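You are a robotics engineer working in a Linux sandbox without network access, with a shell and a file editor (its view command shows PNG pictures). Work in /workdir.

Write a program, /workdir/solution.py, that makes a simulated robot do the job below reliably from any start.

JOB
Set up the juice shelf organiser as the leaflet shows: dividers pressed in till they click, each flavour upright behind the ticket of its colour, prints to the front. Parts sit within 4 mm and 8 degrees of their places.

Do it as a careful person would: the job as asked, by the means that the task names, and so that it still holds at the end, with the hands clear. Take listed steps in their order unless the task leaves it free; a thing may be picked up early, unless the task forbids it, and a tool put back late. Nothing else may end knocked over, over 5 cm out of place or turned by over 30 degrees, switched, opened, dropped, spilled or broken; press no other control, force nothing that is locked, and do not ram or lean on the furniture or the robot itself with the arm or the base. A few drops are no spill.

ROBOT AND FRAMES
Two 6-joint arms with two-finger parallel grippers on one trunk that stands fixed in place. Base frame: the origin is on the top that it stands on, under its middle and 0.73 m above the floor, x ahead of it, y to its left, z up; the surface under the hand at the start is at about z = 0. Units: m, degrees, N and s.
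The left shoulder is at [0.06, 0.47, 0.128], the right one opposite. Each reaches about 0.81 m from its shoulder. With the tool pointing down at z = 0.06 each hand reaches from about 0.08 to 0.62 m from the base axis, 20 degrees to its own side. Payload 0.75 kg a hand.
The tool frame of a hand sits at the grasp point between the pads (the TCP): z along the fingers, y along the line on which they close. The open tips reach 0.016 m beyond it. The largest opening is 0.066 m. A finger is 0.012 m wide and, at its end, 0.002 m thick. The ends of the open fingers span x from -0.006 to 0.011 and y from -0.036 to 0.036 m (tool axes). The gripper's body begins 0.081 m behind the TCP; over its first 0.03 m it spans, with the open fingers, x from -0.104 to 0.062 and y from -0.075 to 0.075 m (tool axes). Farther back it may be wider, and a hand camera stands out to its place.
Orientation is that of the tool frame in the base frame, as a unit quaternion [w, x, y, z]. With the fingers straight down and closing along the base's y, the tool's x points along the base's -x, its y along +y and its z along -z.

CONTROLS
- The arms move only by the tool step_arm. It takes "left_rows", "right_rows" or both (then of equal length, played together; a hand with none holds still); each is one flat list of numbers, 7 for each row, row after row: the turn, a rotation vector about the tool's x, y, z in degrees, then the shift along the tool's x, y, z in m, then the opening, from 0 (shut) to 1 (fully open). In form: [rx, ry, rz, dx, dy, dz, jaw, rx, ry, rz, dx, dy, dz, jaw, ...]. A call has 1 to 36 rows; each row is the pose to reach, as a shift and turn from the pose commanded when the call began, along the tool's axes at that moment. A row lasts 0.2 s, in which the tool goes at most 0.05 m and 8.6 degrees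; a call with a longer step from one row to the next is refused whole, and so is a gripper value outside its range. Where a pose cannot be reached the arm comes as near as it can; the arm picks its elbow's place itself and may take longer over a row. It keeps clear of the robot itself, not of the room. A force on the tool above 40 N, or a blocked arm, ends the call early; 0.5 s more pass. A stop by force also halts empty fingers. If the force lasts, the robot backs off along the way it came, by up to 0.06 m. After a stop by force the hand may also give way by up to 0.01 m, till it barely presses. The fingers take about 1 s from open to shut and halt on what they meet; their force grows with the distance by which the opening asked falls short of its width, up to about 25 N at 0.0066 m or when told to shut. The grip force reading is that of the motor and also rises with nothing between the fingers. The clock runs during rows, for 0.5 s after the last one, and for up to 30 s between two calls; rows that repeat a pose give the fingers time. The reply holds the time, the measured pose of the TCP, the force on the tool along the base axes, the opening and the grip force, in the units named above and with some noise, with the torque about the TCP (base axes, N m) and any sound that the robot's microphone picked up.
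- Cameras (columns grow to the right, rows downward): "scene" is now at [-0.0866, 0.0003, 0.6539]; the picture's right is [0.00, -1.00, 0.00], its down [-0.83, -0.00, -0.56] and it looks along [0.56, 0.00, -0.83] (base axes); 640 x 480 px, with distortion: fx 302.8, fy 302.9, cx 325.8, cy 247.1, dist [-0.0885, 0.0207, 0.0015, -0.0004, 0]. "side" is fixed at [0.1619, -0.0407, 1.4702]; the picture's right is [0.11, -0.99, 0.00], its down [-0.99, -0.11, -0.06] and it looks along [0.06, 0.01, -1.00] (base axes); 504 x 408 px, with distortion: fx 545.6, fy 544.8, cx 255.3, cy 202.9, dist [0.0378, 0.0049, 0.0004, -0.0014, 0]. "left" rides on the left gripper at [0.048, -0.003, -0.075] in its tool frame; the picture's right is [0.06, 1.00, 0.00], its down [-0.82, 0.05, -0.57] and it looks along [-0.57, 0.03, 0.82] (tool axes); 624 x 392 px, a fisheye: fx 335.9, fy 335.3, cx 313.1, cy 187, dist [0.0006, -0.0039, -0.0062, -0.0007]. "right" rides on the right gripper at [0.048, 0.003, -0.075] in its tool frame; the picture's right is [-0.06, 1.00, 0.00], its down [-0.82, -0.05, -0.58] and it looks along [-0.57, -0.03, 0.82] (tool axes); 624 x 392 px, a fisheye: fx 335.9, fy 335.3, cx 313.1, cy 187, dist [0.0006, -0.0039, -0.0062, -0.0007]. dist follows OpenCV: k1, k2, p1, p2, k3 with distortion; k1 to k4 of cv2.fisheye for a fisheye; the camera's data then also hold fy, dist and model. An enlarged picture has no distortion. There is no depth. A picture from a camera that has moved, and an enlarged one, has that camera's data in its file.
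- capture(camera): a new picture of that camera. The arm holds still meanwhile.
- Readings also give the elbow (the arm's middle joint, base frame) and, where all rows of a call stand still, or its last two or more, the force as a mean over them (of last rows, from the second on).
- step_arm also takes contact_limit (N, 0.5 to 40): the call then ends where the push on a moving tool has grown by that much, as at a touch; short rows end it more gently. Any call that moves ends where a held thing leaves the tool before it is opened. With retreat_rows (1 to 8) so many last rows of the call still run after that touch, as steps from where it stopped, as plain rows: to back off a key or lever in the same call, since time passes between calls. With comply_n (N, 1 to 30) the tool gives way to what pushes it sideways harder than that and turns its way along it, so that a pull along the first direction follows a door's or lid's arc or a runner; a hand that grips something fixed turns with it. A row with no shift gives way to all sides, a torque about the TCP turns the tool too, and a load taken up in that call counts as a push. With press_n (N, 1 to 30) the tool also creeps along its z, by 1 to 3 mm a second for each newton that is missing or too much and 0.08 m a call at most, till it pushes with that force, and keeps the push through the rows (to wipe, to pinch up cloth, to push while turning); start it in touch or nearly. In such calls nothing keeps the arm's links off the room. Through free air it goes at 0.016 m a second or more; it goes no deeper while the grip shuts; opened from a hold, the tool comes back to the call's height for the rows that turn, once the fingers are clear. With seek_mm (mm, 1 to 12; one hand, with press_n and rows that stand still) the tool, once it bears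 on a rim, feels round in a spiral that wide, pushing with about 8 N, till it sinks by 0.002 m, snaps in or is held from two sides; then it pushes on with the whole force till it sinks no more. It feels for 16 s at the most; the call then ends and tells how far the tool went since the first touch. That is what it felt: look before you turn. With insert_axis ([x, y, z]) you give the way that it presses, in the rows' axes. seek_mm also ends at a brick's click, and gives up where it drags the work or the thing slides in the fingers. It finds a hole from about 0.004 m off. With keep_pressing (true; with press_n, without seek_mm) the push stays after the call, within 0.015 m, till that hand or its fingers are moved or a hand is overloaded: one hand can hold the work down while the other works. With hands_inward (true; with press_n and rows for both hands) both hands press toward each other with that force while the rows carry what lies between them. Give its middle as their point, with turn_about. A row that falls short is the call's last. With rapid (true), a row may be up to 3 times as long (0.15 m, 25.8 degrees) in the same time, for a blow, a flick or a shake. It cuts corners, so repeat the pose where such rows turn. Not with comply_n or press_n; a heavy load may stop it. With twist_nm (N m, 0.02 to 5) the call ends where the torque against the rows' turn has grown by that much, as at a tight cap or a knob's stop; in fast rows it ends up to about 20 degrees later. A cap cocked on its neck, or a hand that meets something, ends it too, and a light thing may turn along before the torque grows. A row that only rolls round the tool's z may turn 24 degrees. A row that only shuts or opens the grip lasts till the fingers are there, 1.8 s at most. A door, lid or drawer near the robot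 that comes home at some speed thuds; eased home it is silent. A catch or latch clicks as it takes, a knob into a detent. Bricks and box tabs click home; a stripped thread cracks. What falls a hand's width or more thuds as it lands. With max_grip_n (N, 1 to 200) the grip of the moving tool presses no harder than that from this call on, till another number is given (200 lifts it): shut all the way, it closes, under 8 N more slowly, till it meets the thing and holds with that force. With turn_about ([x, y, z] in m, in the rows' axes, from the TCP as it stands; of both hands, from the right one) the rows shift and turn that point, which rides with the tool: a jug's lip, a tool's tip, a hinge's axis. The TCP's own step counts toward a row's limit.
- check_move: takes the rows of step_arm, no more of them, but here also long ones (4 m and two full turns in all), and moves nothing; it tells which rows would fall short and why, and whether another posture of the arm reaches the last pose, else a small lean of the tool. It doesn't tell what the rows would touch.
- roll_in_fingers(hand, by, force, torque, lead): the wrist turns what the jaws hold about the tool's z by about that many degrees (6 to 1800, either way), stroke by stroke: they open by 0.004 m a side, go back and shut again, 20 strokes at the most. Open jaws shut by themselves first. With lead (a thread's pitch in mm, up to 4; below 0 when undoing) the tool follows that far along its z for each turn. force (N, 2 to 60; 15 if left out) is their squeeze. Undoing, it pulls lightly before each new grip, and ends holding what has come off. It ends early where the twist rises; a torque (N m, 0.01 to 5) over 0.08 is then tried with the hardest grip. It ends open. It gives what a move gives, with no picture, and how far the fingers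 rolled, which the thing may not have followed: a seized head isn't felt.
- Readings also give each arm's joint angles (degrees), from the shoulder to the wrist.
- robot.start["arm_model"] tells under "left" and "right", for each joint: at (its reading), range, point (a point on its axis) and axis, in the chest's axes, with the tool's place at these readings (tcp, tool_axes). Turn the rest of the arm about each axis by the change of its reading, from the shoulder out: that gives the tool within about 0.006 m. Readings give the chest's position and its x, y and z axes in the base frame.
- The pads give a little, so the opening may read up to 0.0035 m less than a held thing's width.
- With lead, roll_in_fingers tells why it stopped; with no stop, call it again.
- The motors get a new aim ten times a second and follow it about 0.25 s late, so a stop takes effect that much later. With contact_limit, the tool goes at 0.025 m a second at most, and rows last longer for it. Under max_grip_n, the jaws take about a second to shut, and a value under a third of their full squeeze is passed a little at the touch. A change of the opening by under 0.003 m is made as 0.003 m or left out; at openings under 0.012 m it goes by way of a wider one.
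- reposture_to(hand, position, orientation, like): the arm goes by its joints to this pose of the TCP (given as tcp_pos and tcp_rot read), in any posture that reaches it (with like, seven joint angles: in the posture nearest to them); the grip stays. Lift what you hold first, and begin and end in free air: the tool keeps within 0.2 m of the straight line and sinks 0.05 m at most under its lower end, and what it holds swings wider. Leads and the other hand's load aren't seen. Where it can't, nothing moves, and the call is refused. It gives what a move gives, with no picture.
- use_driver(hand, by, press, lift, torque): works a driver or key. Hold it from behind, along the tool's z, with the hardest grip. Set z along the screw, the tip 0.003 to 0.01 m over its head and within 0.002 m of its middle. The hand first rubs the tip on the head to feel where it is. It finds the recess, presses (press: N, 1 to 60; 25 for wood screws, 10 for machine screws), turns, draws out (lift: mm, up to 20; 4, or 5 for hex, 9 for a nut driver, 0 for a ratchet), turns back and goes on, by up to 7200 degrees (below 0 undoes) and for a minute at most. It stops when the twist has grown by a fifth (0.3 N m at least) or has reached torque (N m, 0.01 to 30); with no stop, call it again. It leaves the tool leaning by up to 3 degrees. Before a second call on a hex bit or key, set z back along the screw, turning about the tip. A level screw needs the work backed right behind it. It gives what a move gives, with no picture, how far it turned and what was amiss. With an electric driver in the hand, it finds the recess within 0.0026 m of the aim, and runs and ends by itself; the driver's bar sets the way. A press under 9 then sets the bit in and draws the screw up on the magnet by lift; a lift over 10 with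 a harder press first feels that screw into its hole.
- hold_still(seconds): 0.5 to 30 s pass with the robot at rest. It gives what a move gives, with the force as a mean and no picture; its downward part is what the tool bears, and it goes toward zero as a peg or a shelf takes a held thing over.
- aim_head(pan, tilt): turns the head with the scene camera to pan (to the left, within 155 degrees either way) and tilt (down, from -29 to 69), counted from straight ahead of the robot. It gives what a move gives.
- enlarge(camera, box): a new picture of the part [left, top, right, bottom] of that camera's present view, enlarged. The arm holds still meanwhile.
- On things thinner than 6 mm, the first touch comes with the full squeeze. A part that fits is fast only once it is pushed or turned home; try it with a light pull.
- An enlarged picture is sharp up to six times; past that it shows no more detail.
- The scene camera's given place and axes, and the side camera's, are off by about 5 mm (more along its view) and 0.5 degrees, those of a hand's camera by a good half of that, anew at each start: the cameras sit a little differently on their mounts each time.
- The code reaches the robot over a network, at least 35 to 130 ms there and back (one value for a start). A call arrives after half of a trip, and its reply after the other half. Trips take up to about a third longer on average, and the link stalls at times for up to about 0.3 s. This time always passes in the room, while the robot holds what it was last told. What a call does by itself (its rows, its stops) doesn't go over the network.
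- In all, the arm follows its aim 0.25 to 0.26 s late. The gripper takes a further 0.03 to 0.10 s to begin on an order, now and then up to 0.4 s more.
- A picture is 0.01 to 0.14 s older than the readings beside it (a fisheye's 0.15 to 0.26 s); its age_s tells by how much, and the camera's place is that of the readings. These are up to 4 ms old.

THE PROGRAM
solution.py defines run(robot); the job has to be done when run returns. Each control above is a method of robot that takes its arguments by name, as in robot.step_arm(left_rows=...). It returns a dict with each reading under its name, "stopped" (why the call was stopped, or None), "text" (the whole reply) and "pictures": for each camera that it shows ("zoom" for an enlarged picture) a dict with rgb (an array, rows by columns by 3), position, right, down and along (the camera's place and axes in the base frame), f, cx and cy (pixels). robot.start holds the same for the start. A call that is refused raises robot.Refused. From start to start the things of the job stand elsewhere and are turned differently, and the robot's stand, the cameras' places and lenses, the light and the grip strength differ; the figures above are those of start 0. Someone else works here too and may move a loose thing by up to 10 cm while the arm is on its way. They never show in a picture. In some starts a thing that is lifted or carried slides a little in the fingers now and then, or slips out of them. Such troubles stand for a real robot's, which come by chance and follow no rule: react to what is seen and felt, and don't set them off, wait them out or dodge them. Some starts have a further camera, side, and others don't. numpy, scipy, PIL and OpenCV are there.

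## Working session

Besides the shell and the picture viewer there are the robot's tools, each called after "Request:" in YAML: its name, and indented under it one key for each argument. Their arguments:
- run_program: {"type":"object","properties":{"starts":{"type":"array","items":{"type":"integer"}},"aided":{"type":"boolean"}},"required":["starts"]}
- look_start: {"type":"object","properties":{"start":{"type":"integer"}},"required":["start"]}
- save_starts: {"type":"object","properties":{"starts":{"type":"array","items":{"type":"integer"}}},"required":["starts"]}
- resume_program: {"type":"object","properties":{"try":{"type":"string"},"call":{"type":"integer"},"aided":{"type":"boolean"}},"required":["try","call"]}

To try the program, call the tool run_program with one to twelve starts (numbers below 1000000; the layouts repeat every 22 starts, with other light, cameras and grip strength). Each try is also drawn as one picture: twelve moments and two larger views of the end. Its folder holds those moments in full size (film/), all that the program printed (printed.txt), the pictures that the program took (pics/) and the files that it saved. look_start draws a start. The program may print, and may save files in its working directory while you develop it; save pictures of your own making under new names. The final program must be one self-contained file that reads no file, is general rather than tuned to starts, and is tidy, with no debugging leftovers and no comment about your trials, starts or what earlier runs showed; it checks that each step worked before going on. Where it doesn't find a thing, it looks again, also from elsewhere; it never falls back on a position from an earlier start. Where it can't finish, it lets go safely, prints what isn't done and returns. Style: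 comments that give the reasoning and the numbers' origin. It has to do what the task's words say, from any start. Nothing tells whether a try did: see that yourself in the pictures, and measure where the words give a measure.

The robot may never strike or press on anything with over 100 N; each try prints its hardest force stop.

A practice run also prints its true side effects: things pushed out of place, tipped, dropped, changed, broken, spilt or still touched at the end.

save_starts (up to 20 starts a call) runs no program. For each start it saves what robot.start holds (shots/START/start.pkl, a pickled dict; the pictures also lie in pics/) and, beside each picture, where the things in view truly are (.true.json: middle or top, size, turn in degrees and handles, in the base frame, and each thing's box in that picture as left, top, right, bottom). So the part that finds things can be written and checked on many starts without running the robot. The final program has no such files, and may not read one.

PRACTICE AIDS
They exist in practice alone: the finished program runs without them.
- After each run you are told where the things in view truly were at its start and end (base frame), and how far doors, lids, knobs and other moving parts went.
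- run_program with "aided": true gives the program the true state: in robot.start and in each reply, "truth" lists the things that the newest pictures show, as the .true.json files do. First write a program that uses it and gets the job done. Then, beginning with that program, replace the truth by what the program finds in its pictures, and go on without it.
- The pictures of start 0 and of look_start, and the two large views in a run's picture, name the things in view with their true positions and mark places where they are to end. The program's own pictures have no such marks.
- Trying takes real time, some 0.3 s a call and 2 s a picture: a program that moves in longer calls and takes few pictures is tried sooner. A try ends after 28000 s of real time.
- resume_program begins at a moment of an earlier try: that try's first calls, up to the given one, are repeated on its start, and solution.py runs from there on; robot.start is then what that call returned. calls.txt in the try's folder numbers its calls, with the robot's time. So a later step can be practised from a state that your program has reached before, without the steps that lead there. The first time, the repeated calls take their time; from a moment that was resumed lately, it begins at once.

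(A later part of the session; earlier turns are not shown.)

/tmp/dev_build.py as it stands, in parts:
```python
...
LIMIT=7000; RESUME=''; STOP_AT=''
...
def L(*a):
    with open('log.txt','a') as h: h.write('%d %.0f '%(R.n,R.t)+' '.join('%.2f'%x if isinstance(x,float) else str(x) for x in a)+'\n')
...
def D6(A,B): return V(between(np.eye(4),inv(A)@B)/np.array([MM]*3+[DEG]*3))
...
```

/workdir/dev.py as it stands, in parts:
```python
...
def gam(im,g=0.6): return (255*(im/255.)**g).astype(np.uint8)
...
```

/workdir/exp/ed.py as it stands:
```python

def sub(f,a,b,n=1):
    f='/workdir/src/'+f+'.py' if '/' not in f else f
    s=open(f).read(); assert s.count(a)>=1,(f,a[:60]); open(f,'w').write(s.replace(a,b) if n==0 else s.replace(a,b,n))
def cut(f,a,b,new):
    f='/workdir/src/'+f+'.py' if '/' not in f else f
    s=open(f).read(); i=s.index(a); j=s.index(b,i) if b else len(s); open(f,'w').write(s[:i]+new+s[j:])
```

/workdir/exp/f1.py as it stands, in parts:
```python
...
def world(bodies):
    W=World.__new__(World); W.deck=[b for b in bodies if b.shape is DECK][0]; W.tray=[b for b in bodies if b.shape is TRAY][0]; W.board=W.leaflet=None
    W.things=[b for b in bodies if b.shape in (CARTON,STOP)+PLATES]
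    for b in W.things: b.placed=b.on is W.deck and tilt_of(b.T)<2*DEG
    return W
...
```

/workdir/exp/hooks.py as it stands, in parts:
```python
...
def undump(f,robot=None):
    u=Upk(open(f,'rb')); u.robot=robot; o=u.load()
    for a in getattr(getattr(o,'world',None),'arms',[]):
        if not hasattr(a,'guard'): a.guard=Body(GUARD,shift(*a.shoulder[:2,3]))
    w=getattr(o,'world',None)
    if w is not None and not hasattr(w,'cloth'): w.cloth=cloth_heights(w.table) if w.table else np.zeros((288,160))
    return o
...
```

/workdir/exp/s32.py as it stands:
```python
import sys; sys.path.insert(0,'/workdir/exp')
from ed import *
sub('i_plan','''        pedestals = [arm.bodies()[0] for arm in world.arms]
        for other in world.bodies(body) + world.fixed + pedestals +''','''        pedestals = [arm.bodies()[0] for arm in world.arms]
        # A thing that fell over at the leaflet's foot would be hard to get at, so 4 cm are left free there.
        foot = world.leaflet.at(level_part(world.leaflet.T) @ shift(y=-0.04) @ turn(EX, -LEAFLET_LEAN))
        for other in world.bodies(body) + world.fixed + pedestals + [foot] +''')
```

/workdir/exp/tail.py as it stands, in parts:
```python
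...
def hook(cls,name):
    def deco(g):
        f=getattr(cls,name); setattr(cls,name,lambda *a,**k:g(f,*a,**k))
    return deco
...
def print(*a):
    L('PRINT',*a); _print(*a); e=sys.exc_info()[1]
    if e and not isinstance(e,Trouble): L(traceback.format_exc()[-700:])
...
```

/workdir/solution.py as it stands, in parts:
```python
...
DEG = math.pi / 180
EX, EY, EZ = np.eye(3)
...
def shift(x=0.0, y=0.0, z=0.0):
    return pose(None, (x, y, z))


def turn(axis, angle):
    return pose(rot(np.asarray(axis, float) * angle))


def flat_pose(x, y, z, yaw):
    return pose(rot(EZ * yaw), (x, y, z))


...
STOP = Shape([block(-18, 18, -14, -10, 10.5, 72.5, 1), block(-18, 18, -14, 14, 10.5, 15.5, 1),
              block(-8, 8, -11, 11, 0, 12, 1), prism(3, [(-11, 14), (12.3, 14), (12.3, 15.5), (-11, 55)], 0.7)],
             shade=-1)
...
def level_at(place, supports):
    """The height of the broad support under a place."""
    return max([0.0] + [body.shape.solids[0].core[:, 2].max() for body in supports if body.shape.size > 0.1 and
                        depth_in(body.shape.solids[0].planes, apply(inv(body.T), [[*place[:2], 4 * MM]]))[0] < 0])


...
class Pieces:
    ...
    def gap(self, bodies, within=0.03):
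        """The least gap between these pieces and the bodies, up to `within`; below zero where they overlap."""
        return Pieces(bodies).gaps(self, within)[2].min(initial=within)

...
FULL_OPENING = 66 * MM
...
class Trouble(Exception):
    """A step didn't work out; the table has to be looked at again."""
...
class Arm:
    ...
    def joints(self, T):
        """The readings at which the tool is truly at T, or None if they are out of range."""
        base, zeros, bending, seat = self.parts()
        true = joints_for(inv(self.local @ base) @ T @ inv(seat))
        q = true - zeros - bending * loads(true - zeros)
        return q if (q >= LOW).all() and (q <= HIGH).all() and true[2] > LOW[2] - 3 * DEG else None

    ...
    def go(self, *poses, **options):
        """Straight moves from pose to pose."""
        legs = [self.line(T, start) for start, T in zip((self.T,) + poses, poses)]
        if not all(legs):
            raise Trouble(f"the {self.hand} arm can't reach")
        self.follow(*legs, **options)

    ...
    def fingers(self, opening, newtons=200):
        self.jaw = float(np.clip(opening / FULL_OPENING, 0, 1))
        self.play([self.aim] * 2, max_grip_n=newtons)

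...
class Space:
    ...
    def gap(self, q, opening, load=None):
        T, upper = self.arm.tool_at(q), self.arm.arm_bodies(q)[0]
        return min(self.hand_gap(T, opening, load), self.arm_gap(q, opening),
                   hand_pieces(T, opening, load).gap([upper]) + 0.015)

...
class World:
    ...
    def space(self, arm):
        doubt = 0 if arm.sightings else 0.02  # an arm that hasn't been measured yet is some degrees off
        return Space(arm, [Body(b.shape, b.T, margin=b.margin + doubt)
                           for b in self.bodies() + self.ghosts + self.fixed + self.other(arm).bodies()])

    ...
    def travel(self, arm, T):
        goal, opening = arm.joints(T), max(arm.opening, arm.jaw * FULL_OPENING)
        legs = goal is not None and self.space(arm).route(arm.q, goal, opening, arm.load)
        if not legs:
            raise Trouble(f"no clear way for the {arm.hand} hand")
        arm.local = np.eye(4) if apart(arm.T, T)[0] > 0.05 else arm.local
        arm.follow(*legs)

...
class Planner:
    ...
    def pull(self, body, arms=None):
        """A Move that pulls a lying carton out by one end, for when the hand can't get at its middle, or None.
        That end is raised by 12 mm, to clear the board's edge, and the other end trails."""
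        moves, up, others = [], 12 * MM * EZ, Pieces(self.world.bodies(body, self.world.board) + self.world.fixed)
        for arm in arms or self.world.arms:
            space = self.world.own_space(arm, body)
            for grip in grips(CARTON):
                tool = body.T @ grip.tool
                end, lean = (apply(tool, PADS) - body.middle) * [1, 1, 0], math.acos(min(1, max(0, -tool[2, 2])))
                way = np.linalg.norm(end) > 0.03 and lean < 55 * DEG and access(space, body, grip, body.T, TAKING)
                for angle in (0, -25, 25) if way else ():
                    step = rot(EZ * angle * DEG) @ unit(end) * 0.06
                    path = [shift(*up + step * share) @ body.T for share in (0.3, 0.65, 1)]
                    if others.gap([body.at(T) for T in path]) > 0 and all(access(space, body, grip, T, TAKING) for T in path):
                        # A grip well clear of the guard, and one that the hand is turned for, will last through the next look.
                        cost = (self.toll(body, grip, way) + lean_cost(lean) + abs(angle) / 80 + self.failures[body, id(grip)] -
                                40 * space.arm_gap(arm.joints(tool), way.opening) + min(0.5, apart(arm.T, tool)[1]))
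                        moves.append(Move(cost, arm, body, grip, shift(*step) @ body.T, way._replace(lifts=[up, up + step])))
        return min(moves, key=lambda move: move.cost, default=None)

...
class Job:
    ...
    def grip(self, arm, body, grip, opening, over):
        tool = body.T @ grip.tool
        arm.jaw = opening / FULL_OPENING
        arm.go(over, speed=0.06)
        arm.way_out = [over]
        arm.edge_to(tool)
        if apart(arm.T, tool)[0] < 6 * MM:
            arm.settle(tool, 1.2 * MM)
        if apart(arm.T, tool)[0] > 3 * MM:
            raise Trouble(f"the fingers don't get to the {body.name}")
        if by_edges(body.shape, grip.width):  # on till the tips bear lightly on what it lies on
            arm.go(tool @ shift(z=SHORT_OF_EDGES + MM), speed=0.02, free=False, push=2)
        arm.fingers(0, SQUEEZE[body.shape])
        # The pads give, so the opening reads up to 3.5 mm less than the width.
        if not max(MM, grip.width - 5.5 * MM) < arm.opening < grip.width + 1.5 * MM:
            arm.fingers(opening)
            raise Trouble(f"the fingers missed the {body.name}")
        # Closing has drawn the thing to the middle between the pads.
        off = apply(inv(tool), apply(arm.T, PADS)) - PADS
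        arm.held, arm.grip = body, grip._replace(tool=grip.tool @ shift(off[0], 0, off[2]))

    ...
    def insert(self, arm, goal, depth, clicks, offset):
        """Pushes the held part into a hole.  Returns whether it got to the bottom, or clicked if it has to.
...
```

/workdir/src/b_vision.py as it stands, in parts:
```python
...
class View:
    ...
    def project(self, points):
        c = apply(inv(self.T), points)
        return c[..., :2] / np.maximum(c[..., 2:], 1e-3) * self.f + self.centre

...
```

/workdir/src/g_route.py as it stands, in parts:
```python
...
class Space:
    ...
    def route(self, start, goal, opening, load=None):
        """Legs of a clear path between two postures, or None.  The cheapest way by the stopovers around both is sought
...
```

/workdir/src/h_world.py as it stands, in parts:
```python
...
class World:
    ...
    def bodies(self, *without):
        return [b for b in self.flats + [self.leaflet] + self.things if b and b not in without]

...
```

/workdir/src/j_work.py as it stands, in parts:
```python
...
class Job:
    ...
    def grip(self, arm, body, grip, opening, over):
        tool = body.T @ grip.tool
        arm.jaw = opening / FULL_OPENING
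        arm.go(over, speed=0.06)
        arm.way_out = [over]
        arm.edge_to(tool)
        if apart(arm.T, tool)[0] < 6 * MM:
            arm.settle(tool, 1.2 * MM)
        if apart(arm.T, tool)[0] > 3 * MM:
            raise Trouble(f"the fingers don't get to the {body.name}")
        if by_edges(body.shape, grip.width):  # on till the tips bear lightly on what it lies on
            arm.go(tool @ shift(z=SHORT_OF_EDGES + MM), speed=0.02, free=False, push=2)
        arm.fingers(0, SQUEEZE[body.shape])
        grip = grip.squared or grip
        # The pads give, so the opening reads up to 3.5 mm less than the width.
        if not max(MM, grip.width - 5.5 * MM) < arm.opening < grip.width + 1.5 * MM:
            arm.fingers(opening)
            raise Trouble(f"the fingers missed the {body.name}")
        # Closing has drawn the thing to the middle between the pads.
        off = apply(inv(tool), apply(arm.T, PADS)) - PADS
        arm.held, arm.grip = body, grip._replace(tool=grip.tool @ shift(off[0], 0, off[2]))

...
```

```bash
cd /workdir && sed -i 's|foot = world.leaflet.at(level_part(world.leaflet.T) @ shift(y=-0.04) @ turn(EX, -LEAFLET_LEAN))|foot = world.leaflet.at(world.leaflet.T @ shift(y=-0.045))|' exp/s32.py && python3 exp/s32.py && cat > exp/force2.py <<'EOF'
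TOPPLE=[]
@hook(Job,'put')
def _(f,J,arm,goals,flat=None,depth=0.0):
    W=J.world; b=arm.held
    if b.shape is STOP and flat is W.deck and not getattr(b,'dropped',0) and len(TOPPLE)<len(PLACES):
        b.dropped=1; x,y,yaws=PLACES[len(TOPPLE)]; TOPPLE.append(1)
        sp=W.space(arm); opts=[]
        for yaw in yaws:
            T=flat_pose(x,y,level_at((x,y),W.flats)+.012,yaw*DEG)@turn(EX,-36*DEG); q=arm.joints(T@arm.grip.tool)
            if q is not None and sp.gap(q,.03,arm.load)>.003: opts.append(T)
        L('TOPPLE',len(opts))
        if opts:
            T=opts[0]; W.travel(arm,shift(z=.06)@T@arm.grip.tool); arm.go(T@arm.grip.tool,speed=.05,free=False)
            back=arm.T@shift(z=-.06); arm.fingers(.05); arm.go(back,speed=.1,free=False); arm.go(shift(z=.05)@back,speed=.1,free=False); arm.fingers(0); L('DROPPED',b.name,x,y)
            raise Trouble('dev drop')
    return f(J,arm,goals,flat,depth)
@hook(Job,'pick_up')
def _(f,J,body):
    r=f(J,body); L('PICK',body.name,r); return r
EOF
cat > mkf <<'EOF'
#!/bin/sh
# ./mkf FORCEFILE 'extra python' LIMIT SNAP STOP
./mk "$3" "$4" "$5"; cat $1 >> solution.py; echo "$2" >> solution.py
EOF
chmod +x mkf; ./mkf exp/force2.py 'PLACES=[(.42,.17,(-90,-60,-120,-30,0,30,180)),(.36,-.17,(-90,-120,-60,180,0)),(.465,.08,(-40,-30,-20,-140,-150,-160,0,180))]' 4000 runs/041_start72/snap/185.pkl 'guava ticket'; ls runs | tail -3
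```

```text
048_start119
048_start120
048_start121
```

Request:
resume_program:
  try: "041_start72"
  call: 185
  aided: true

```text
start 72: the program ran to its end; ended at 989 s after 266 calls; force stops 0; side effects: none; picture: runs/049_start72/film.png
truly, at the start (base frame, m): lane deck middle [0.303, 0.094, 0.008], turned 13.0 degrees; back stop middle [0.441, 0.35, 0.045], turned -35.0 degrees; back stop middle [0.359, 0.214, 0.022], turned 16.0 degrees; back stop middle [0.45, 0.21, 0.014], turned -37.0 degrees; guava shelf ticket middle [0.256, 0.284, 0.031], turned -79.0 degrees; litchi shelf ticket middle [0.227, 0.432, 0.031], turned -79.0 degrees; orange shelf ticket middle [0.242, 0.358, 0.031], turned -79.0 degrees; guava drink carton middle [0.106, -0.159, 0.06], turned 100.0 degrees; litchi drink carton middle [0.178, -0.15, 0.06], turned -27.0 degrees; orange drink carton middle [0.27, -0.394, 0.068], turned -170.0 degrees; guava drink carton middle [0.464, -0.064, 0.019], turned -28.0 degrees; litchi drink carton middle [0.371, -0.493, 0.027], turned 91.0 degrees; orange drink carton middle [0.493, -0.323, 0.068], turned 55.0 degrees; lane divider middle [0.388, 0.493, 0.034], turned -79.0 degrees; lane divider middle [0.395, 0.458, 0.034], turned -79.0 degrees; lane divider middle [0.402, 0.423, 0.034], turned -79.0 degrees
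truly, at the end (base frame, m): lane deck middle [0.235, 0.043, 0.008], turned 6.0 degrees; back stop middle [0.165, 0.071, 0.042], turned 6.0 degrees; back stop middle [0.296, 0.086, 0.042], turned 7.0 degrees; back stop middle [0.231, 0.078, 0.042], turned 7.0 degrees; guava shelf ticket middle [0.255, 0.285, 0.031], turned -79.0 degrees; litchi shelf ticket middle [0.227, 0.432, 0.031], turned -79.0 degrees; orange shelf ticket middle [0.241, 0.359, 0.031], turned -79.0 degrees; guava drink carton middle [0.106, -0.159, 0.06], turned 100.0 degrees; litchi drink carton middle [0.178, -0.15, 0.06], turned -27.0 degrees; orange drink carton middle [0.27, -0.394, 0.068], turned -170.0 degrees; guava drink carton middle [0.464, -0.064, 0.019], turned -28.0 degrees; litchi drink carton middle [0.371, -0.493, 0.027], turned 91.0 degrees; orange drink carton middle [0.493, -0.323, 0.068], turned 55.0 degrees; lane divider middle [0.334, 0.054, 0.03], turned 7.0 degrees; lane divider middle [0.268, 0.047, 0.03], turned -174.0 degrees; lane divider middle [0.202, 0.04, 0.03], turned -174.0 degrees
Looking again: dev drop
Looking again: the back stop isn't where it was
Looking again: no clear way for the left hand
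Looking again: the left hand has met something
Looking again: the fingers don't get to the back stop
Looking again: the left hand has met something
Looking again: no way to take the back stop
~~~~^^
  File "solution.py", line 3121, in work
    if len(self.to_do()) < fewest:
           ~~~~~~~~~~^^
  File "solution.py", line 3234, in <lambda>
    f=getattr(cls,name); setattr(cls,name,lambda *a,**k:g(f,*a,**k))
                                                        ~^^^^^^^^^^
  File "solution.py", line 3321, in _
    if time.time()-T0>LIMIT or STOP_AT and f(J)[0].name==STOP_AT: raise Limit
                                                                  ^^^^^^^^^^^
<run_path>.Limit

calls 451 robot 989 s wall 626 s mem 538 MB
```

```bash
cd /workdir && grep -v -e '   f ' -e ' look ' -e 'snap' -e sight runs/049_start72/log.txt | cut -c1-170 | head -90
```

```text
187 430  look_at back stop [-1.6 1.0 -0.3 0.4 1.2 -0.6] share 0.65
188 430 grip left back stop [129.1 228.4 35.6] at [0.0 -12.0 62.0] w 4 lean 11 open 22
195 445  gripped 3.1 [-0.1 0.1 0.8 0.1 -0.0 0.1]
196 447 TOPPLE 2
203 467 DROPPED back stop 0.42 0.17
203 467 PRINT Looking again: dev drop
216 472  search [('back stop', '[689.4 -185.3 6.4]', '111', '0.31')] 0
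218 488  look_at back stop [0.0 0.0 0.0 0.0 0.0 0.0] share -0.39
221 501  search [('back stop', '[117.0 404.6 36.2]', '2', '0.37')] 0
223 509  look_at back stop [0.0 0.0 0.0 0.0 0.0 0.0] share -0.36
226 519  search [('back stop', '[171.6 5.3 51.2]', '38', '0.29')] 0
230 536  look_at back stop [5.2 14.2 -2.1 32.1 23.9 -2.7] share 0.17
230 536 survey missing []
234 555  look_at back stop [-1.1 -0.9 0.0 0.0 0.0 0.0] share -0.43
236 562  look_at back stop [1.2 0.5 -0.0 0.0 0.0 0.1] share -0.42
236 562 PRINT Looking again: the back stop isn't where it was
249 570  search [('back stop', '[596.4 -60.8 37.5]', '1', '0.34')] 0
251 586  look_at back stop [0.0 0.0 0.0 0.0 0.0 0.0] share 0.14
254 600  search [('back stop', '[106.7 461.3 37.4]', '25', '0.50')] 0
254 600 survey missing []
256 609  look_at back stop [-0.3 0.1 1.0 -0.0 0.9 -0.7] share 0.56
257 609 grip left back stop [435.2 352.8 45.4] at [0.0 -12.0 62.0] w 4 lean 3 open 22
263 622  gripped 3.1 [0.0 0.3 0.1 0.0 -0.1 -0.1]
264 624 TOPPLE 1
264 624 PRINT Looking again: no clear way for the left hand
277 629 survey missing []
280 639  in_hand back stop [-0.1 -0.1 0.2 0.0 -0.0 0.0] share 0.44 views 2 open 3.1 [-66.5 36.9 68.4] TRUE [-66.6 36.2 69.0] yaw 1 tilt 1
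286 654  lower back stop True [160.4 72.4 5.5] lean 0 [0.3 -1.2 0.3 -0.4 0.2 -0.2] [-65.6 35.0 42.0] TRUE [-66.7 35.2 42.0] yaw 0 tilt 0
290 658  check back stop True 0.0 mm 0.0 deg [-66.0 36.0 41.8] TRUE [-66.7 35.2 42.0] yaw 0 tilt 0
292 668  look_at back stop [1.9 5.6 76.1 2.3 -176.4 7.2] share 0.31
294 676  look_at back stop [-3.9 -0.5 79.7 -2.2 175.8 -0.6] share 0.42
296 683  look_at back stop [17.3 1.9 -10.9 4.2 -2.6 -0.1] share 0.53
297 683 grip left back stop [467.0 213.9 13.8] at [0.0 -3.0 25.0] w 6 lean 40 open 24
301 693  gripped 24.2 [-3.5 -3.7 -35.1 1.9 -1.0 0.4]
301 693 PRINT Looking again: the left hand has met something
315 701 survey missing []
317 712  look_at back stop [0.0 0.0 0.0 0.0 0.0 0.0] share 0.09
319 720  look_at back stop [4.1 0.3 -4.0 0.3 -0.7 0.1] share 0.64
321 728  look_at back stop [-0.2 -0.6 -1.8 -1.2 0.1 0.1] share 0.52
322 728 grip left back stop [473.4 216.0 14.1] at [0.0 -3.0 25.0] w 6 lean 39 open 24
331 748  gripped 23.4 [1.5 1.3 -2.8 -0.4 0.6 0.3]
331 748 PRINT Looking again: the fingers don't get to the back stop
345 758 survey missing []
347 769  look_at back stop [-0.5 0.3 -3.1 0.7 0.2 -0.1] share 0.63
348 769 grip left back stop [475.1 218.6 13.9] at [0.0 -3.0 25.0] w 6 lean 60 open 24
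354 783  gripped 24.2 [-3.2 -2.8 -9.6 1.3 -0.4 0.9]
354 783 PRINT Looking again: the left hand has met something
368 792 survey missing []
370 802  look_at back stop [0.1 0.1 0.9 0.2 -0.1 -0.1] share 0.65
371 802 grip left back stop [474.6 217.9 13.9] at [0.0 -3.0 25.0] w 6 lean 50 open 24
377 816  gripped 4.9 [-0.9 0.4 -1.5 0.1 0.2 -0.1]
378 818 TOPPLE 0
381 828  in_hand back stop [-0.0 0.3 1.0 0.3 0.0 0.0] share 0.37 views 2 open 4.9 [-1.2 34.5 66.3] TRUE [-0.4 34.2 68.0] yaw 0 tilt 0
391 851  lower back stop True [227.2 79.3 5.5] lean 41 [0.1 -0.4 -0.4 -0.2 0.2 0.1] [0.2 35.7 41.3] TRUE [-0.4 34.2 43.0] yaw 1 tilt 2
395 855  check back stop True 0.0 mm 0.0 deg [0.0 36.0 41.8] TRUE [-0.3 35.2 42.0] yaw 1 tilt 0
395 855 PICK back stop False
395 855 PULL back stop False
395 855 PRINT Looking again: no way to take the back stop
408 871  search [('back stop', '[423.8 220.5 4.7]', '113', '0.63')] 0
408 871 survey missing []
410 886  look_at back stop [-0.2 0.5 -0.2 1.6 -0.0 -0.0] share 0.66
411 886 grip left back stop [423.7 220.6 5.3] at [0.0 -13.5 42.0] w 36 lean 41 open 54
416 897  gripped 35.1 [0.8 0.1 -0.9 0.1 0.1 0.2]
420 909  in_hand back stop [0.2 -0.1 0.8 -0.3 -0.3 0.0] share 0.58 views 1 open 35.1 [202.8 110.9 64.9] TRUE [203.1 114.4 64.0] yaw 143 tilt 2
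423 922  in_hand back stop [-0.1 -0.9 -5.2 -2.6 0.4 -1.3] share 0.60 views 1 open 34.8 [127.3 130.3 57.8] TRUE [124.4 131.7 57.0] yaw -98 tilt 3
424 922  in_hand back stop [0.0 -0.0 -0.0 -0.0 0.0 -0.1] share 0.60 views 1 open 34.8 [127.3 130.4 57.7] TRUE [124.4 131.7 57.0] yaw -98 tilt 3
426 936 grip right back stop [319.6 -0.7 233.8] at [0.0 -12.0 65.0] w 4 lean 40 open 22
434 953  gripped 3.1 [0.5 0.4 0.5 0.0 0.2 0.0]
438 963 handover back stop True ('[0.7 -12.0 64.9]', np.True_, '2.9')
442 973  in_hand back stop [-0.5 2.0 -2.6 1.5 -0.1 0.4] share 0.56 views 2 open 2.9 [65.0 37.4 66.2] TRUE [64.3 37.5 70.0] yaw 1 tilt 1
447 985  lower back stop True [291.5 87.9 5.5] lean 30 [1.3 -1.6 -3.0 -0.4 -0.1 -0.1] [67.2 34.7 38.7] TRUE [65.2 36.4 42.0] yaw 1 tilt 1
451 989  check back stop True 0.0 mm 0.0 deg [66.0 36.0 41.8] TRUE [65.2 36.4 42.0] yaw 1 tilt 0
451 989 Traceback (most recent call last):
  File "solution.py", line 3333, in run
    cv2.setNumThreads(1); J=undump(RESUME,R); J.work(); print('Not done:',[s.name for s in J.to_do()])
                                              ~~~~~~^^
  File "solution.py", line 3121, in work
    if len(self.to_do()) < fewest:
           ~~~~~~~~~~^^
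  File "solution.py", line 3234, in <lambda>
    f=getattr(cls,name); setattr(cls,name,lambda *a,**k:g(f,*a,**k))
                                                        ~^^^^^^^^^^
  File "solution.py", line 3321, in _
    if time.time()-T0>LIMIT or STOP_AT and f(J)[0].name==STOP_AT: raise Limit
                                                                  ^^^^^^^^^^^
<run_path>.Limit
```

```bash
cd /workdir && ls runs/049_start72/dbg | grep -e survey -e '029._at' | head; ./py -c "
from dev import *
v,B=undump('runs/049_start72/dbg/0230_survey.pkl')
uv=v.project(np.array([.44,.21,.01])).astype(int); print(uv)
a=gam(v.rgb[uv[1]-130:uv[1]+130,uv[0]-170:uv[0]+170])[:,:,::-1]
b=cv2.imread(sorted(glob.glob('runs/049_start72/dbg/029[0-9]_at0.jpg'))[0]); b=cv2.resize(b,None,fx=520/b.shape[0],fy=520/b.shape[0])
cv2.imwrite('v/a.jpg',np.hstack([cv2.resize(a,None,fx=2,fy=2),b]))
"; sed -n '/^def find_loose/,/^def turn_dot/p' src/d_find.py | head -120
```

```text
0230_survey.pkl
0230_survey0.jpg
0254_survey.pkl
0254_survey0.jpg
0277_survey.pkl
0277_survey0.jpg
0292_at.pkl
0292_at0.jpg
0294_at.pkl
0294_at0.jpg
[821 510]
def find_loose(view, shape, wanted, others, supports):
    """Looks for cartons or back stops; `wanted` lists their tints.  The plainest is taken first, and what it covers
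    no longer counts for or against the rest, so that half-hidden things are found too."""
    wanted, found, tried = list(wanted), [], []
    unseen = covered(view, view.blockers + [b for b in others if b.tint])
    robot = cv2.blur(covered(view, view.blockers), (int(0.08 * view.f),) * 2) > 0.02  # its model may be two degrees off
    while wanted:
        for tint in set(wanted):
            like = tints(view)[tint] * (1 - cv2.dilate(unseen, np.ones((7, 7))))
            places = seeds(view, like, *((0.03, 0.16) if tint == "stop" else (0.045, 0.1)))
            places = [p for p in places if in_reach(view.on_level(p, 0.03)) and
                      not (tint == "stop" and robot[int(p[1]), int(p[0])])]
            for seed in places[:12]:
                if all(t != tint or np.linalg.norm(seed - s) > 0.012 * view.f for t, s, _ in tried):
                    tried.append((tint, seed, fit_near(view, shape, tint, seed, others + found, supports, unseen)[0]))
        fits = [fit for tint, _, fit in tried if tint in wanted and fit[1] > 0.25]
        if not fits:
            break
        _, share, body = max(fits, key=lambda fit: fit[0])
        body.doubtful = share < 0.42
        wanted.remove(body.tint)
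        found.append(body)
        silhouette(view, body, unseen)
        middle = view.project(body.middle)
        tried = [t for t in tried if np.linalg.norm(t[1] - middle) > 0.16 * view.f]
    return found


def small_things(view, bodies):
    return cv2.dilate(covered(view, [b for b in bodies if b.shape.size < 0.1]), np.ones((5, 5)))


def fallen_poses(view, seeds_, plate, others):
    """Fits of a fallen plate at some pixels, each with its evidence and share."""
    unseen = covered(view, view.blockers + [b for b in others if b.shape in (CARTON, STOP)])
    fits = [fit for seed in seeds_ for fit in fit_near(view, plate.shape, "new", seed, others, others, unseen, 16)]
    # It may have stayed on its foot, which is hard to make out if that is edge on.
    for seed, angle in itertools.product(seeds_, (0, -6, 6)):
        T = flat_pose(*view.on_level(seed, 0.04) - plate.shape.middle, yaw_of(plate.T) + angle * DEG)
        body = Body(plate.shape, rested(view, plate.shape, T, others), tint="new")
        fits.append((*settle_fit([view], body, others, others, (14, 8, 5, 3, 3)), body))
    return fits


def find_fallen(view, before, plate, others, close=None):
    """The likeliest pose of a plate that has fallen near its pose, or None.  It is much the colour of the top, so it is
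    told by what is new in the head's view since an earlier one.  `before` is that picture and its small_things.
    One view leaves it open whether the plate lies, leans or stands; a `close` view from a hand settles that."""
    ratio = np.subtract(*(np.log(cv2.GaussianBlur(rgb.astype(np.float32), (0, 0), 1.2) + 5) for rgb in (view.rgb, before[0])))
    # The light and the exposure change smoothly from place to place; a plate changes it by a fifth or more.
    ratio -= cv2.resize(cv2.medianBlur(np.ascontiguousarray(ratio[::48, ::48]), 5), ratio.shape[1::-1])
    like = np.clip(np.abs(ratio).max(2) / 0.08 - 1, 0, 1) * (1 - small_things(view, others)) * (1 - 0.6 * before[1])
    tints(view)["new"], under = like, np.r_[plate.middle[:2], min(0.03, plate.middle[2])]

    def distance(seed):
        return math.dist(view.on_level(seed, 0.02)[:2], under[:2])

    places = sorted((seed for size in (0.6, 1.2) for seed in seeds(view, like, size * plate.shape.size, 0.04)), key=distance)
    places = [view.project(under)] + [seed for seed in places[:8] if distance(seed) < (0.05 if close else 0.2)]
    fits = [(total, body) for total, share, body in fallen_poses(view, places, plate, others) if share > 0.3]
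    if close:
        tints(close)["new"] = np.full(close.rgb.shape[:2], 0.5, np.float32)
        places = [close.project(view.on_level(places[0], z)) for z in (0.005, 0.03)]
        bodies = [plate.at(plate.T)] + [fit[-1] for fit in sorted(fits, key=lambda fit: -fit[0])[:12]]
        bodies += [fit[-1] for fit in sorted(fallen_poses(close, places, plate, others), key=lambda fit: -fit[0])[:12]]
        fits = [(settle_fit([close], body, others, others, (14, 8, 5, 3, 3))[0],
                 *settle_fit([view], Body(body.shape, body.T, tint="new"), others, others, (4, 3)), body) for body in bodies]
        fits = [(near + far, body) for near, far, share, body in fits if share > 0.3]
    # It lands within some centimetres, and hardly on its head.
    fits = [(total - 0.5 * max(0, math.dist(body.middle[:2], under[:2]) - 0.04), body.T) for total, body in fits
            if tilt_of(body.T) < 140 * DEG and evidence([close or view], Body(body.shape, body.T), others)[1] > 0.25]
    if not fits:
        return None
    # What seems to lie within a few degrees of level does lie level, and both fingertips have to get down to it.
    T, middle = max(fits, key=lambda fit: fit[0])[1], shift(*plate.shape.middle)
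    normal = T[:3, plate.shape.corners.max(0).argmin()]
    if abs(normal[2]) > math.cos(7 * DEG):
        T = nudge(T @ middle, np.r_[0, 0, 0, np.cross(normal, EZ) * np.sign(normal[2])]) @ inv(middle)
        return rested(close or view, plate.shape, T, others)
    return T


def best_of(views, body, starts, others, beliefs, reaches=(10, 6, 4, 3, 3)):
    """Fits a body's edges from each of some poses, and leaves it at the best fit, whose share is returned.
    Its tint isn't used: close up, faces mirror what is around them."""
    others, found = [b for b in others if b is not body], []
    for T in starts:
        trial = Body(body.shape, T)
        held_to = beliefs(trial)
        align(views, [trial], others, [trial], held_to, reaches, most=250)
        total, share = evidence(views, trial, others)
        doubt = sum(np.sum(errors(trial.T) ** 2) for _, errors in held_to)
        found.append((total - 1.5 * MM * doubt, share, trial.T))
    _, share, body.T = max(found, key=lambda f: f[0])
    return share


def in_slot(body):
    return body.shape in PLATES and not body.fallen


def fit_in_hole(views, body, T, others, metres=0.7 * MM):
    """Fits a part that stands in a hole at T.  That holds its foot, but a slot's play lets a plate lean by 5 degrees."""
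    along = np.eye(3)[body.shape.corners.max(0)[:2].argmax()]
    lean = T[2, :3] @ np.cross(EZ, along)
    starts = [T @ turn(along, a * DEG - lean) for a in ((0, -2, 2, -4, 4) if body.shape in PLATES else (0,))]
    return best_of(views, body, starts, others, lambda b: [near_to(b, b.T, metres, 0.6 * DEG)], (6, 4, 3, 3))


def turn_dot_back(view, carton, others):
```

View /workdir/v/a.jpg

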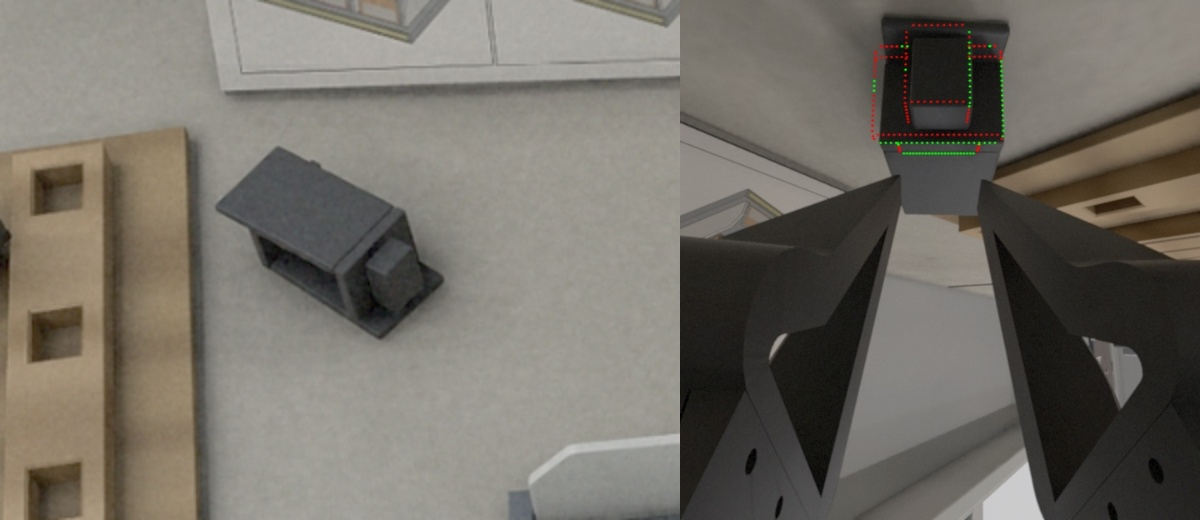

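```bash
cd /workdir && python3 - <<'EOF'
s=open('exp/force2.py').read()
s=s.replace("x,y,yaws=PLACES[len(TOPPLE)]; TOPPLE.append(1)","x,y,z,yaws=PLACES[len(TOPPLE)]; TOPPLE.append(1); b.dropped=len(TOPPLE)").replace("+.012,yaw","+z,yaw").replace("sp.gap(q,.03,arm.load)>.003","sp.gap(q,.03,arm.load)>.003 and sp.route(arm.q,arm.joints(shift(z=.06)@T@arm.grip.tool) if arm.joints(shift(z=.06)@T@arm.grip.tool) is not None else q,.01,arm.load) and not opts")
s+='''
@hook(Planner,'best')
def _(f,P,bodies,goals,final,arms=None,without=(),grips_of=grips):
    b=bodies[0] if bodies else None
    if len(bodies)==1 and getattr(b,'dropped',0)==SKEW and b in P.world.things and grips_of is grips and not getattr(b,'skewed',0): return None
    return f(P,[b for b in bodies if not (getattr(b,'dropped',0)==SKEW and len(bodies)>1 and not getattr(b,'skewed',0))],goals,final,arms,without,grips_of)
@hook(Job,'grip')
def _(f,J,arm,b,g,o,over):
    if g.squared: L('SKEWED',D6(g.squared.tool,g.tool))
    f(J,arm,b,g,o,over)
    if g.squared: b.skewed=1
'''
open('exp/force2.py','w').write(s)
EOF
./mkf exp/force2.py 'SKEW=2; PLACES=[(.475,.10,.012,(-60,-45,-30,-120,-135,-150,0,180)),(.33,.17,.012,(0,180,-90,90)),(.235,.0,.06,(0,10,180,190,90,-90))]' 4000 runs/041_start72/snap/185.pkl 'guava ticket'
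```

```text
(no output)
```

Request:
resume_program:
  try: "041_start72"
  call: 185
  aided: true

```text
start 72: the program ran to its end; ended at 718 s after 144 calls; force stops 0; side effects: none; picture: runs/050_start72/film.png
truly, at the start (base frame, m): lane deck middle [0.303, 0.094, 0.008], turned 13.0 degrees; back stop middle [0.441, 0.35, 0.045], turned -35.0 degrees; back stop middle [0.359, 0.214, 0.022], turned 16.0 degrees; back stop middle [0.45, 0.21, 0.014], turned -37.0 degrees; guava shelf ticket middle [0.256, 0.284, 0.031], turned -79.0 degrees; litchi shelf ticket middle [0.227, 0.432, 0.031], turned -79.0 degrees; orange shelf ticket middle [0.242, 0.358, 0.031], turned -79.0 degrees; guava drink carton middle [0.106, -0.159, 0.06], turned 100.0 degrees; litchi drink carton middle [0.178, -0.15, 0.06], turned -27.0 degrees; orange drink carton middle [0.27, -0.394, 0.068], turned -170.0 degrees; guava drink carton middle [0.464, -0.064, 0.019], turned -28.0 degrees; litchi drink carton middle [0.371, -0.493, 0.027], turned 91.0 degrees; orange drink carton middle [0.493, -0.323, 0.068], turned 55.0 degrees; lane divider middle [0.388, 0.493, 0.034], turned -79.0 degrees; lane divider middle [0.395, 0.458, 0.034], turned -79.0 degrees; lane divider middle [0.402, 0.423, 0.034], turned -79.0 degrees
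truly, at the end (base frame, m): lane deck middle [0.235, 0.043, 0.008], turned 6.0 degrees; back stop middle [0.297, 0.085, 0.042], turned 6.0 degrees; back stop middle [0.166, 0.07, 0.042], turned 6.0 degrees; back stop middle [0.231, 0.077, 0.042], turned 7.0 degrees; guava shelf ticket middle [0.255, 0.285, 0.031], turned -79.0 degrees; litchi shelf ticket middle [0.227, 0.432, 0.031], turned -79.0 degrees; orange shelf ticket middle [0.241, 0.359, 0.031], turned -79.0 degrees; guava drink carton middle [0.106, -0.159, 0.06], turned 100.0 degrees; litchi drink carton middle [0.178, -0.15, 0.06], turned -27.0 degrees; orange drink carton middle [0.27, -0.394, 0.068], turned -170.0 degrees; guava drink carton middle [0.464, -0.064, 0.019], turned -28.0 degrees; litchi drink carton middle [0.371, -0.493, 0.027], turned 91.0 degrees; orange drink carton middle [0.493, -0.323, 0.068], turned 55.0 degrees; lane divider middle [0.334, 0.054, 0.03], turned 7.0 degrees; lane divider middle [0.268, 0.046, 0.03], turned -174.0 degrees; lane divider middle [0.203, 0.039, 0.03], turned -174.0 degrees
Looking again: dev drop
Looking again: the fingers missed the back stop
~~~~^^
  File "solution.py", line 3121, in work
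    if len(self.to_do()) < fewest:
           ~~~~~~~~~~^^
  File "solution.py", line 3234, in <lambda>
    f=getattr(cls,name); setattr(cls,name,lambda *a,**k:g(f,*a,**k))
                                                        ~^^^^^^^^^^
  File "solution.py", line 3321, in _
    if time.time()-T0>LIMIT or STOP_AT and f(J)[0].name==STOP_AT: raise Limit
                                                                  ^^^^^^^^^^^
<run_path>.Limit

calls 329 robot 718 s wall 303 s mem 512 MB
```

```bash
cd /workdir && grep -v -e '   f ' -e ' look ' -e 'snap' -e sight -e '^ ' -e 'survey missing \[\]' $(ls -d runs/05*72 | tail -1)/log.txt | cut -c1-140 | head -70
```

```text
187 430  look_at back stop [-1.5 1.0 -0.4 0.4 1.2 -0.8] share 0.64
188 430 grip left back stop [129.1 228.6 35.5] at [0.0 -12.0 62.0] w 4 lean 11 open 22
194 443  gripped 3.1 [0.1 0.0 0.5 0.1 0.1 0.1]
195 445 TOPPLE 0
198 453  in_hand back stop [0.5 -0.9 1.4 -0.7 -0.0 -0.1] share 0.44 views 2 open 3.1 [-64.2 36.1 73.4] TRUE [-64.7 35.0 74.0] yaw 0 tilt 2
204 468  lower back stop True [160.5 72.3 5.5] lean 11 [0.6 -1.2 -0.2 -0.2 0.5 -0.1] [-65.1 34.9 41.5] TRUE [-66.7 35.2 42.0] yaw 0 tilt 1
208 472  check back stop True 0.0 mm 0.0 deg [-66.0 36.0 41.8] TRUE [-65.7 35.1 42.0] yaw 0 tilt 0
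210 479  look_at back stop [-0.4 -0.4 1.0 -0.2 1.0 -1.0] share 0.60
211 479 grip left back stop [435.3 353.0 45.4] at [0.0 -12.0 62.0] w 4 lean 3 open 22
217 492  gripped 3.1 [-0.6 0.7 -0.4 0.1 -0.2 0.3]
218 494 TOPPLE 1
224 512 DROPPED back stop 0.33 0.17
224 512 PRINT Looking again: dev drop
237 516  search [('back stop', '[323.8 157.1 30.4]', '53', '0.46')] 0
239 531  look_at back stop [-0.2 -0.4 -1.7 -0.1 -0.1 0.4] share 0.62
240 531 grip left back stop [446.1 213.6 13.7] at [0.0 -3.0 25.0] w 6 lean 40 open 24
247 547  gripped 4.9 [-1.1 -0.4 -0.2 0.0 0.1 -0.2]
248 549 TOPPLE 0
252 558  in_hand back stop [-0.1 -2.3 -0.3 1.1 0.6 -0.8] share 0.45 views 2 open 4.9 [-0.5 32.0 64.5] TRUE [-0.6 32.2 66.0] yaw 0 tilt 2
259 576  lower back stop True [227.1 79.1 5.5] lean 51 [0.5 -0.9 -1.1 0.2 0.2 -0.0] [0.6 35.0 40.6] TRUE [-0.4 34.2 42.0] yaw 1 tilt 1
263 579  check back stop True 0.0 mm 0.0 deg [0.0 36.0 41.8] TRUE [-0.4 34.2 42.0] yaw 1 tilt 0
265 592  look_at back stop [0.7 -1.2 -0.8 -4.2 -2.6 -2.5] share 0.67
266 592 SKEWED [0.2 1.2 0.0 0.0 -0.0 -20.0]
266 592 grip left back stop [323.4 159.0 31.0] at [0.0 -12.0 60.0] w 38 lean 2 open 56
273 608  gripped 56.2 [0.2 -0.6 0.8 0.0 0.1 0.1]
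273 608 PRINT Looking again: the fingers missed the back stop
287 616  search [('back stop', '[325.7 168.8 24.6]', '73', '0.72')] 0
287 616 PULL back stop False
289 633  look_at back stop [-0.1 -0.9 0.1 -0.6 0.1 -1.2] share 0.40
290 633 SKEWED [0.2 1.2 0.0 -0.0 0.0 -20.0]
290 633 grip left back stop [325.1 168.7 24.7] at [0.0 -12.0 62.0] w 9 lean 3 open 27
296 647  gripped 3.1 [-0.4 1.3 -0.0 -0.2 0.0 0.0]
297 650 PICK back stop True
299 656  in_hand back stop [-0.9 0.7 -0.6 0.3 -0.7 1.4] share 0.68 views 1 open 3.1 [192.6 106.4 63.0] TRUE [191.2 106.6 62.0] yaw -6 tilt 1
305 670  lower back stop True [410.0 170.0 -0.3] lean 69 [-0.4 -0.3 0.7 -0.4 -0.1 -0.2] [192.3 104.4 36.7] TRUE [192.0 104.5 37.0] yaw -8 ti
309 679  look_at back stop [-0.5 -1.4 0.1 -0.1 1.0 -2.2] share 0.51
310 679 grip left back stop [409.7 168.9 36.1] at [0.0 -12.0 62.0] w 4 lean 1 open 22
316 693  gripped 3.1 [-0.9 0.1 -0.7 -0.1 -0.1 0.0]
320 701  in_hand back stop [0.5 0.1 0.3 -0.1 -0.2 0.1] share 0.42 views 2 open 3.1 [66.1 37.0 69.3] TRUE [65.3 37.4 70.0] yaw 0 tilt 1
325 714  lower back stop True [291.7 87.2 5.5] lean 0 [1.1 -1.0 0.2 -0.2 -0.5 -0.6] [66.8 35.1 41.9] TRUE [66.1 35.3 42.0] yaw 0 tilt 1
329 718  check back stop True 0.0 mm 0.0 deg [66.0 36.0 41.8] TRUE [66.1 35.3 42.0] yaw 0 tilt 0
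329 718 Traceback (most recent call last):
<run_path>.Limit
```

```bash
cd /workdir && cat > exp/s33.py <<'EOF'
import sys; sys.path.insert(0,'/workdir/exp')
from ed import *
sub('j_work','''        grip = grip.squared or grip
        # The pads give''','''        # The pads give''')
sub('j_work','''        tool = body.T @ grip.tool
        arm.jaw = opening / FULL_OPENING
''','''        tool, grip = body.T @ grip.tool, grip.squared or grip
        arm.jaw = opening / FULL_OPENING
''')
EOF
python3 exp/s33.py; cat src/*.py > solution.py; python3 exp/unused.py; awk 'length>125' solution.py | cut -c1-140; rm -rf src_bak_051; cp -r src src_bak_051; cat ck; cat ends
```

```text
unused [('run', 3161)]
482 k = 3  # the search runs on a picture this many times smaller
1147 told by what is new in the head's view since an earlier one.  `before` is that picture and its small_things.
1187 for T in starts:
1231 # The print looks much the same upside down and 5 mm lower, so each way round is tried at its best height.
1295 """The convex pieces of some bodies, laid out so that many pairs can be tested at once."""
1705 over and over, and its legs are tried as they come up."""
1717 # The more legs have been tried, the less is hoped of the others.
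2019 # Many edges run alike, so that a far match has to be a much better one.
2331 # A thing that has swung in the pads may seem to run into the fingers.
3145 A step that fails must not keep the next from being tried."""
longest 128 0
                         for z, rich in ((4, 1), (7, 1), (10, 1), (16, 0), (21, 0), (26, 0), (30.5, 1), (36, 0.5), (39, 0.5))])
    return jiggled(view, best_fit(view, DECK, [T @ flip for T in poses for flip in flips], list(others), "deck"), list(others))
    return CELL * np.minimum(np.cumprod(levels, axis=0).sum(0), 2 * cv2.distanceTransform(np.uint8(levels[0]), cv2.DIST_L2, 5))
    ratio = np.subtract(*(np.log(cv2.GaussianBlur(rgb.astype(np.float32), (0, 0), 1.2) + 5) for rgb in (view.rgb, before[0])))
    if carton.T[:3, 2] @ unit(eye - spots[0, 0]) < 0.3 or not view.shows(uv).all() or hidden(spots[:, 0], eye, blockers).any():
        self.errors = least_squares(misfit, self.errors / self.SPREAD, loss="soft_l1", f_scale=2, max_nfev=12).x * self.SPREAD
                    there = self.arm.joints(nudge(T, np.r_[step + (height - lowest) * EZ, np.cross(EZ, inward) * lean * DEG]))
                worth[view.shows(view.project(spots), 30) & ~hidden(spots, view.T[:3, 3], self.bodies() + view.blockers)] *= 0.1
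                R = rot(np.cross(outward, EZ) * lean * DEG + outward * aside * DEG) @ pointing_down(0, 0, 0, yaw * DEG)[:3, :3]
                if q is not None and T[2, 3] > TALLEST + 0.06 and (R @ sight)[2] < -0.7 and space.gap(q, FULL_OPENING) > 0.029:
                    if others.gap([body.at(T) for T in path]) > 0 and all(access(space, body, grip, T, TAKING) for T in path):
                        # A grip well clear of the guard, and one that the hand is turned for, will last through the next look.
                        cost = (self.toll(body, grip, way) + lean_cost(lean) + abs(angle) / 80 + self.failures[body, id(grip)] -
            move.arm.go(shift(z=4 * MM) @ move.goal @ move.arm.grip.tool, speed=0.02, free=False)  # the board may be under it
            move = depth < 2 and (planner.aside(body, kept_clear, others) or body.shape is STOP and planner.lift(body, others))
#!/usr/bin/env python3
# lines: start deck_x deck_y yaw, then x y yaw of the six cartons (mm) -> error of each in the deck's frame
import sys,math
for line in sys.stdin:
    v=[float(x) for x in line.split()]
    if not v: continue
    c,s=math.cos(math.radians(v[3])),math.sin(math.radians(v[3])); out=[]
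    for i in range(4,len(v),3):
        x0,y0=v[i]-v[1],v[i+1]-v[2]; x,y=c*x0+s*y0,-s*x0+c*y0; g=(round(x/66)*66,-1 if y>-21 else -41)
        out.append('%d/%d:%.1fmm,%.0fd'%(*g,math.dist((x,y),g),abs((v[i+2]-v[3]+180)%360-180)))
    print(int(v[0]),*out)
#!/bin/sh
# ./ends RUNPREFIX : the last moment of each try, cropped round the deck, in v/ends.jpg
cd /workdir; ./py - "$1" <<'P'
import cv2,glob,sys,numpy as np
ims=[]
for d in sorted(glob.glob('runs/%s_*'%sys.argv[1])):
    im=cv2.imread(sorted(glob.glob(d+'/film/*.png'))[-1]); h,w=im.shape[:2]
    im=cv2.resize(im[int(.36*h):int(.78*h),int(.36*w):int(.66*w)],(345,360),interpolation=cv2.INTER_CUBIC)
    cv2.putText(im,d.split('start')[1],(4,18),0,.6,(0,255,255),2); ims.append(im)
cv2.imwrite('v/ends.jpg',np.hstack(ims))
P
```

```bash
cd /workdir && sed -n 1,32p solution.py; grep -n -i -w -e trial -e start -e starts -e run -e runs -e debug -e todo solution.py | grep '#' | cut -c1-150
```

```text
"""Sets up the juice shelf organiser in the leaflet's order: dividers, back stops, tickets, then the cartons.

There is no depth, and the arms' readings are some degrees off, while the slots leave a millimetre or two.  So each
thing has a model whose edges are fitted to enlarged pictures, and the deck is the measure for everything else:
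 - The head finds the things, and reads the lanes' colours off the leaflet.
 - Each hand takes pictures of the deck from several sides, which tell where it truly is for given readings.
 - The deck is slid to where both arms reach all of it.  What lies badly, or in the way, is stood up elsewhere first.
 - For each part the hand looks at it, grips it, sees how it sits in the fingers, puts it in by feel and looks again.
 - After any mishap, and at the end, the head looks over the whole table, and what is amiss is done anew.
"""
import collections
import contextlib
import copy
import functools
import itertools
import math
import re

import cv2
import numpy as np
from scipy.optimize import least_squares
from scipy.sparse.csgraph import dijkstra
from scipy.spatial import ConvexHull
from scipy.spatial.transform import Rotation

# ------------------------------------------------------------------ poses
# A pose is a 4 x 4 matrix.  Lengths are metres and angles radians, unless a name says otherwise.

MM = 1e-3
DEG = math.pi / 180
EX, EY, EZ = np.eye(3)

482:    k = 3  # the search runs on a picture this many times smaller
1335:UPPER, FORE, HAND = np.array([0.06, 0, 0.3]), 0.3, 0.2  # link lengths, from robot.start["arm_model"]
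2019:            # Many edges run alike, so that a far match has to be a much better one.
2331:    # A thing that has swung in the pads may seem to run into the fingers.
```

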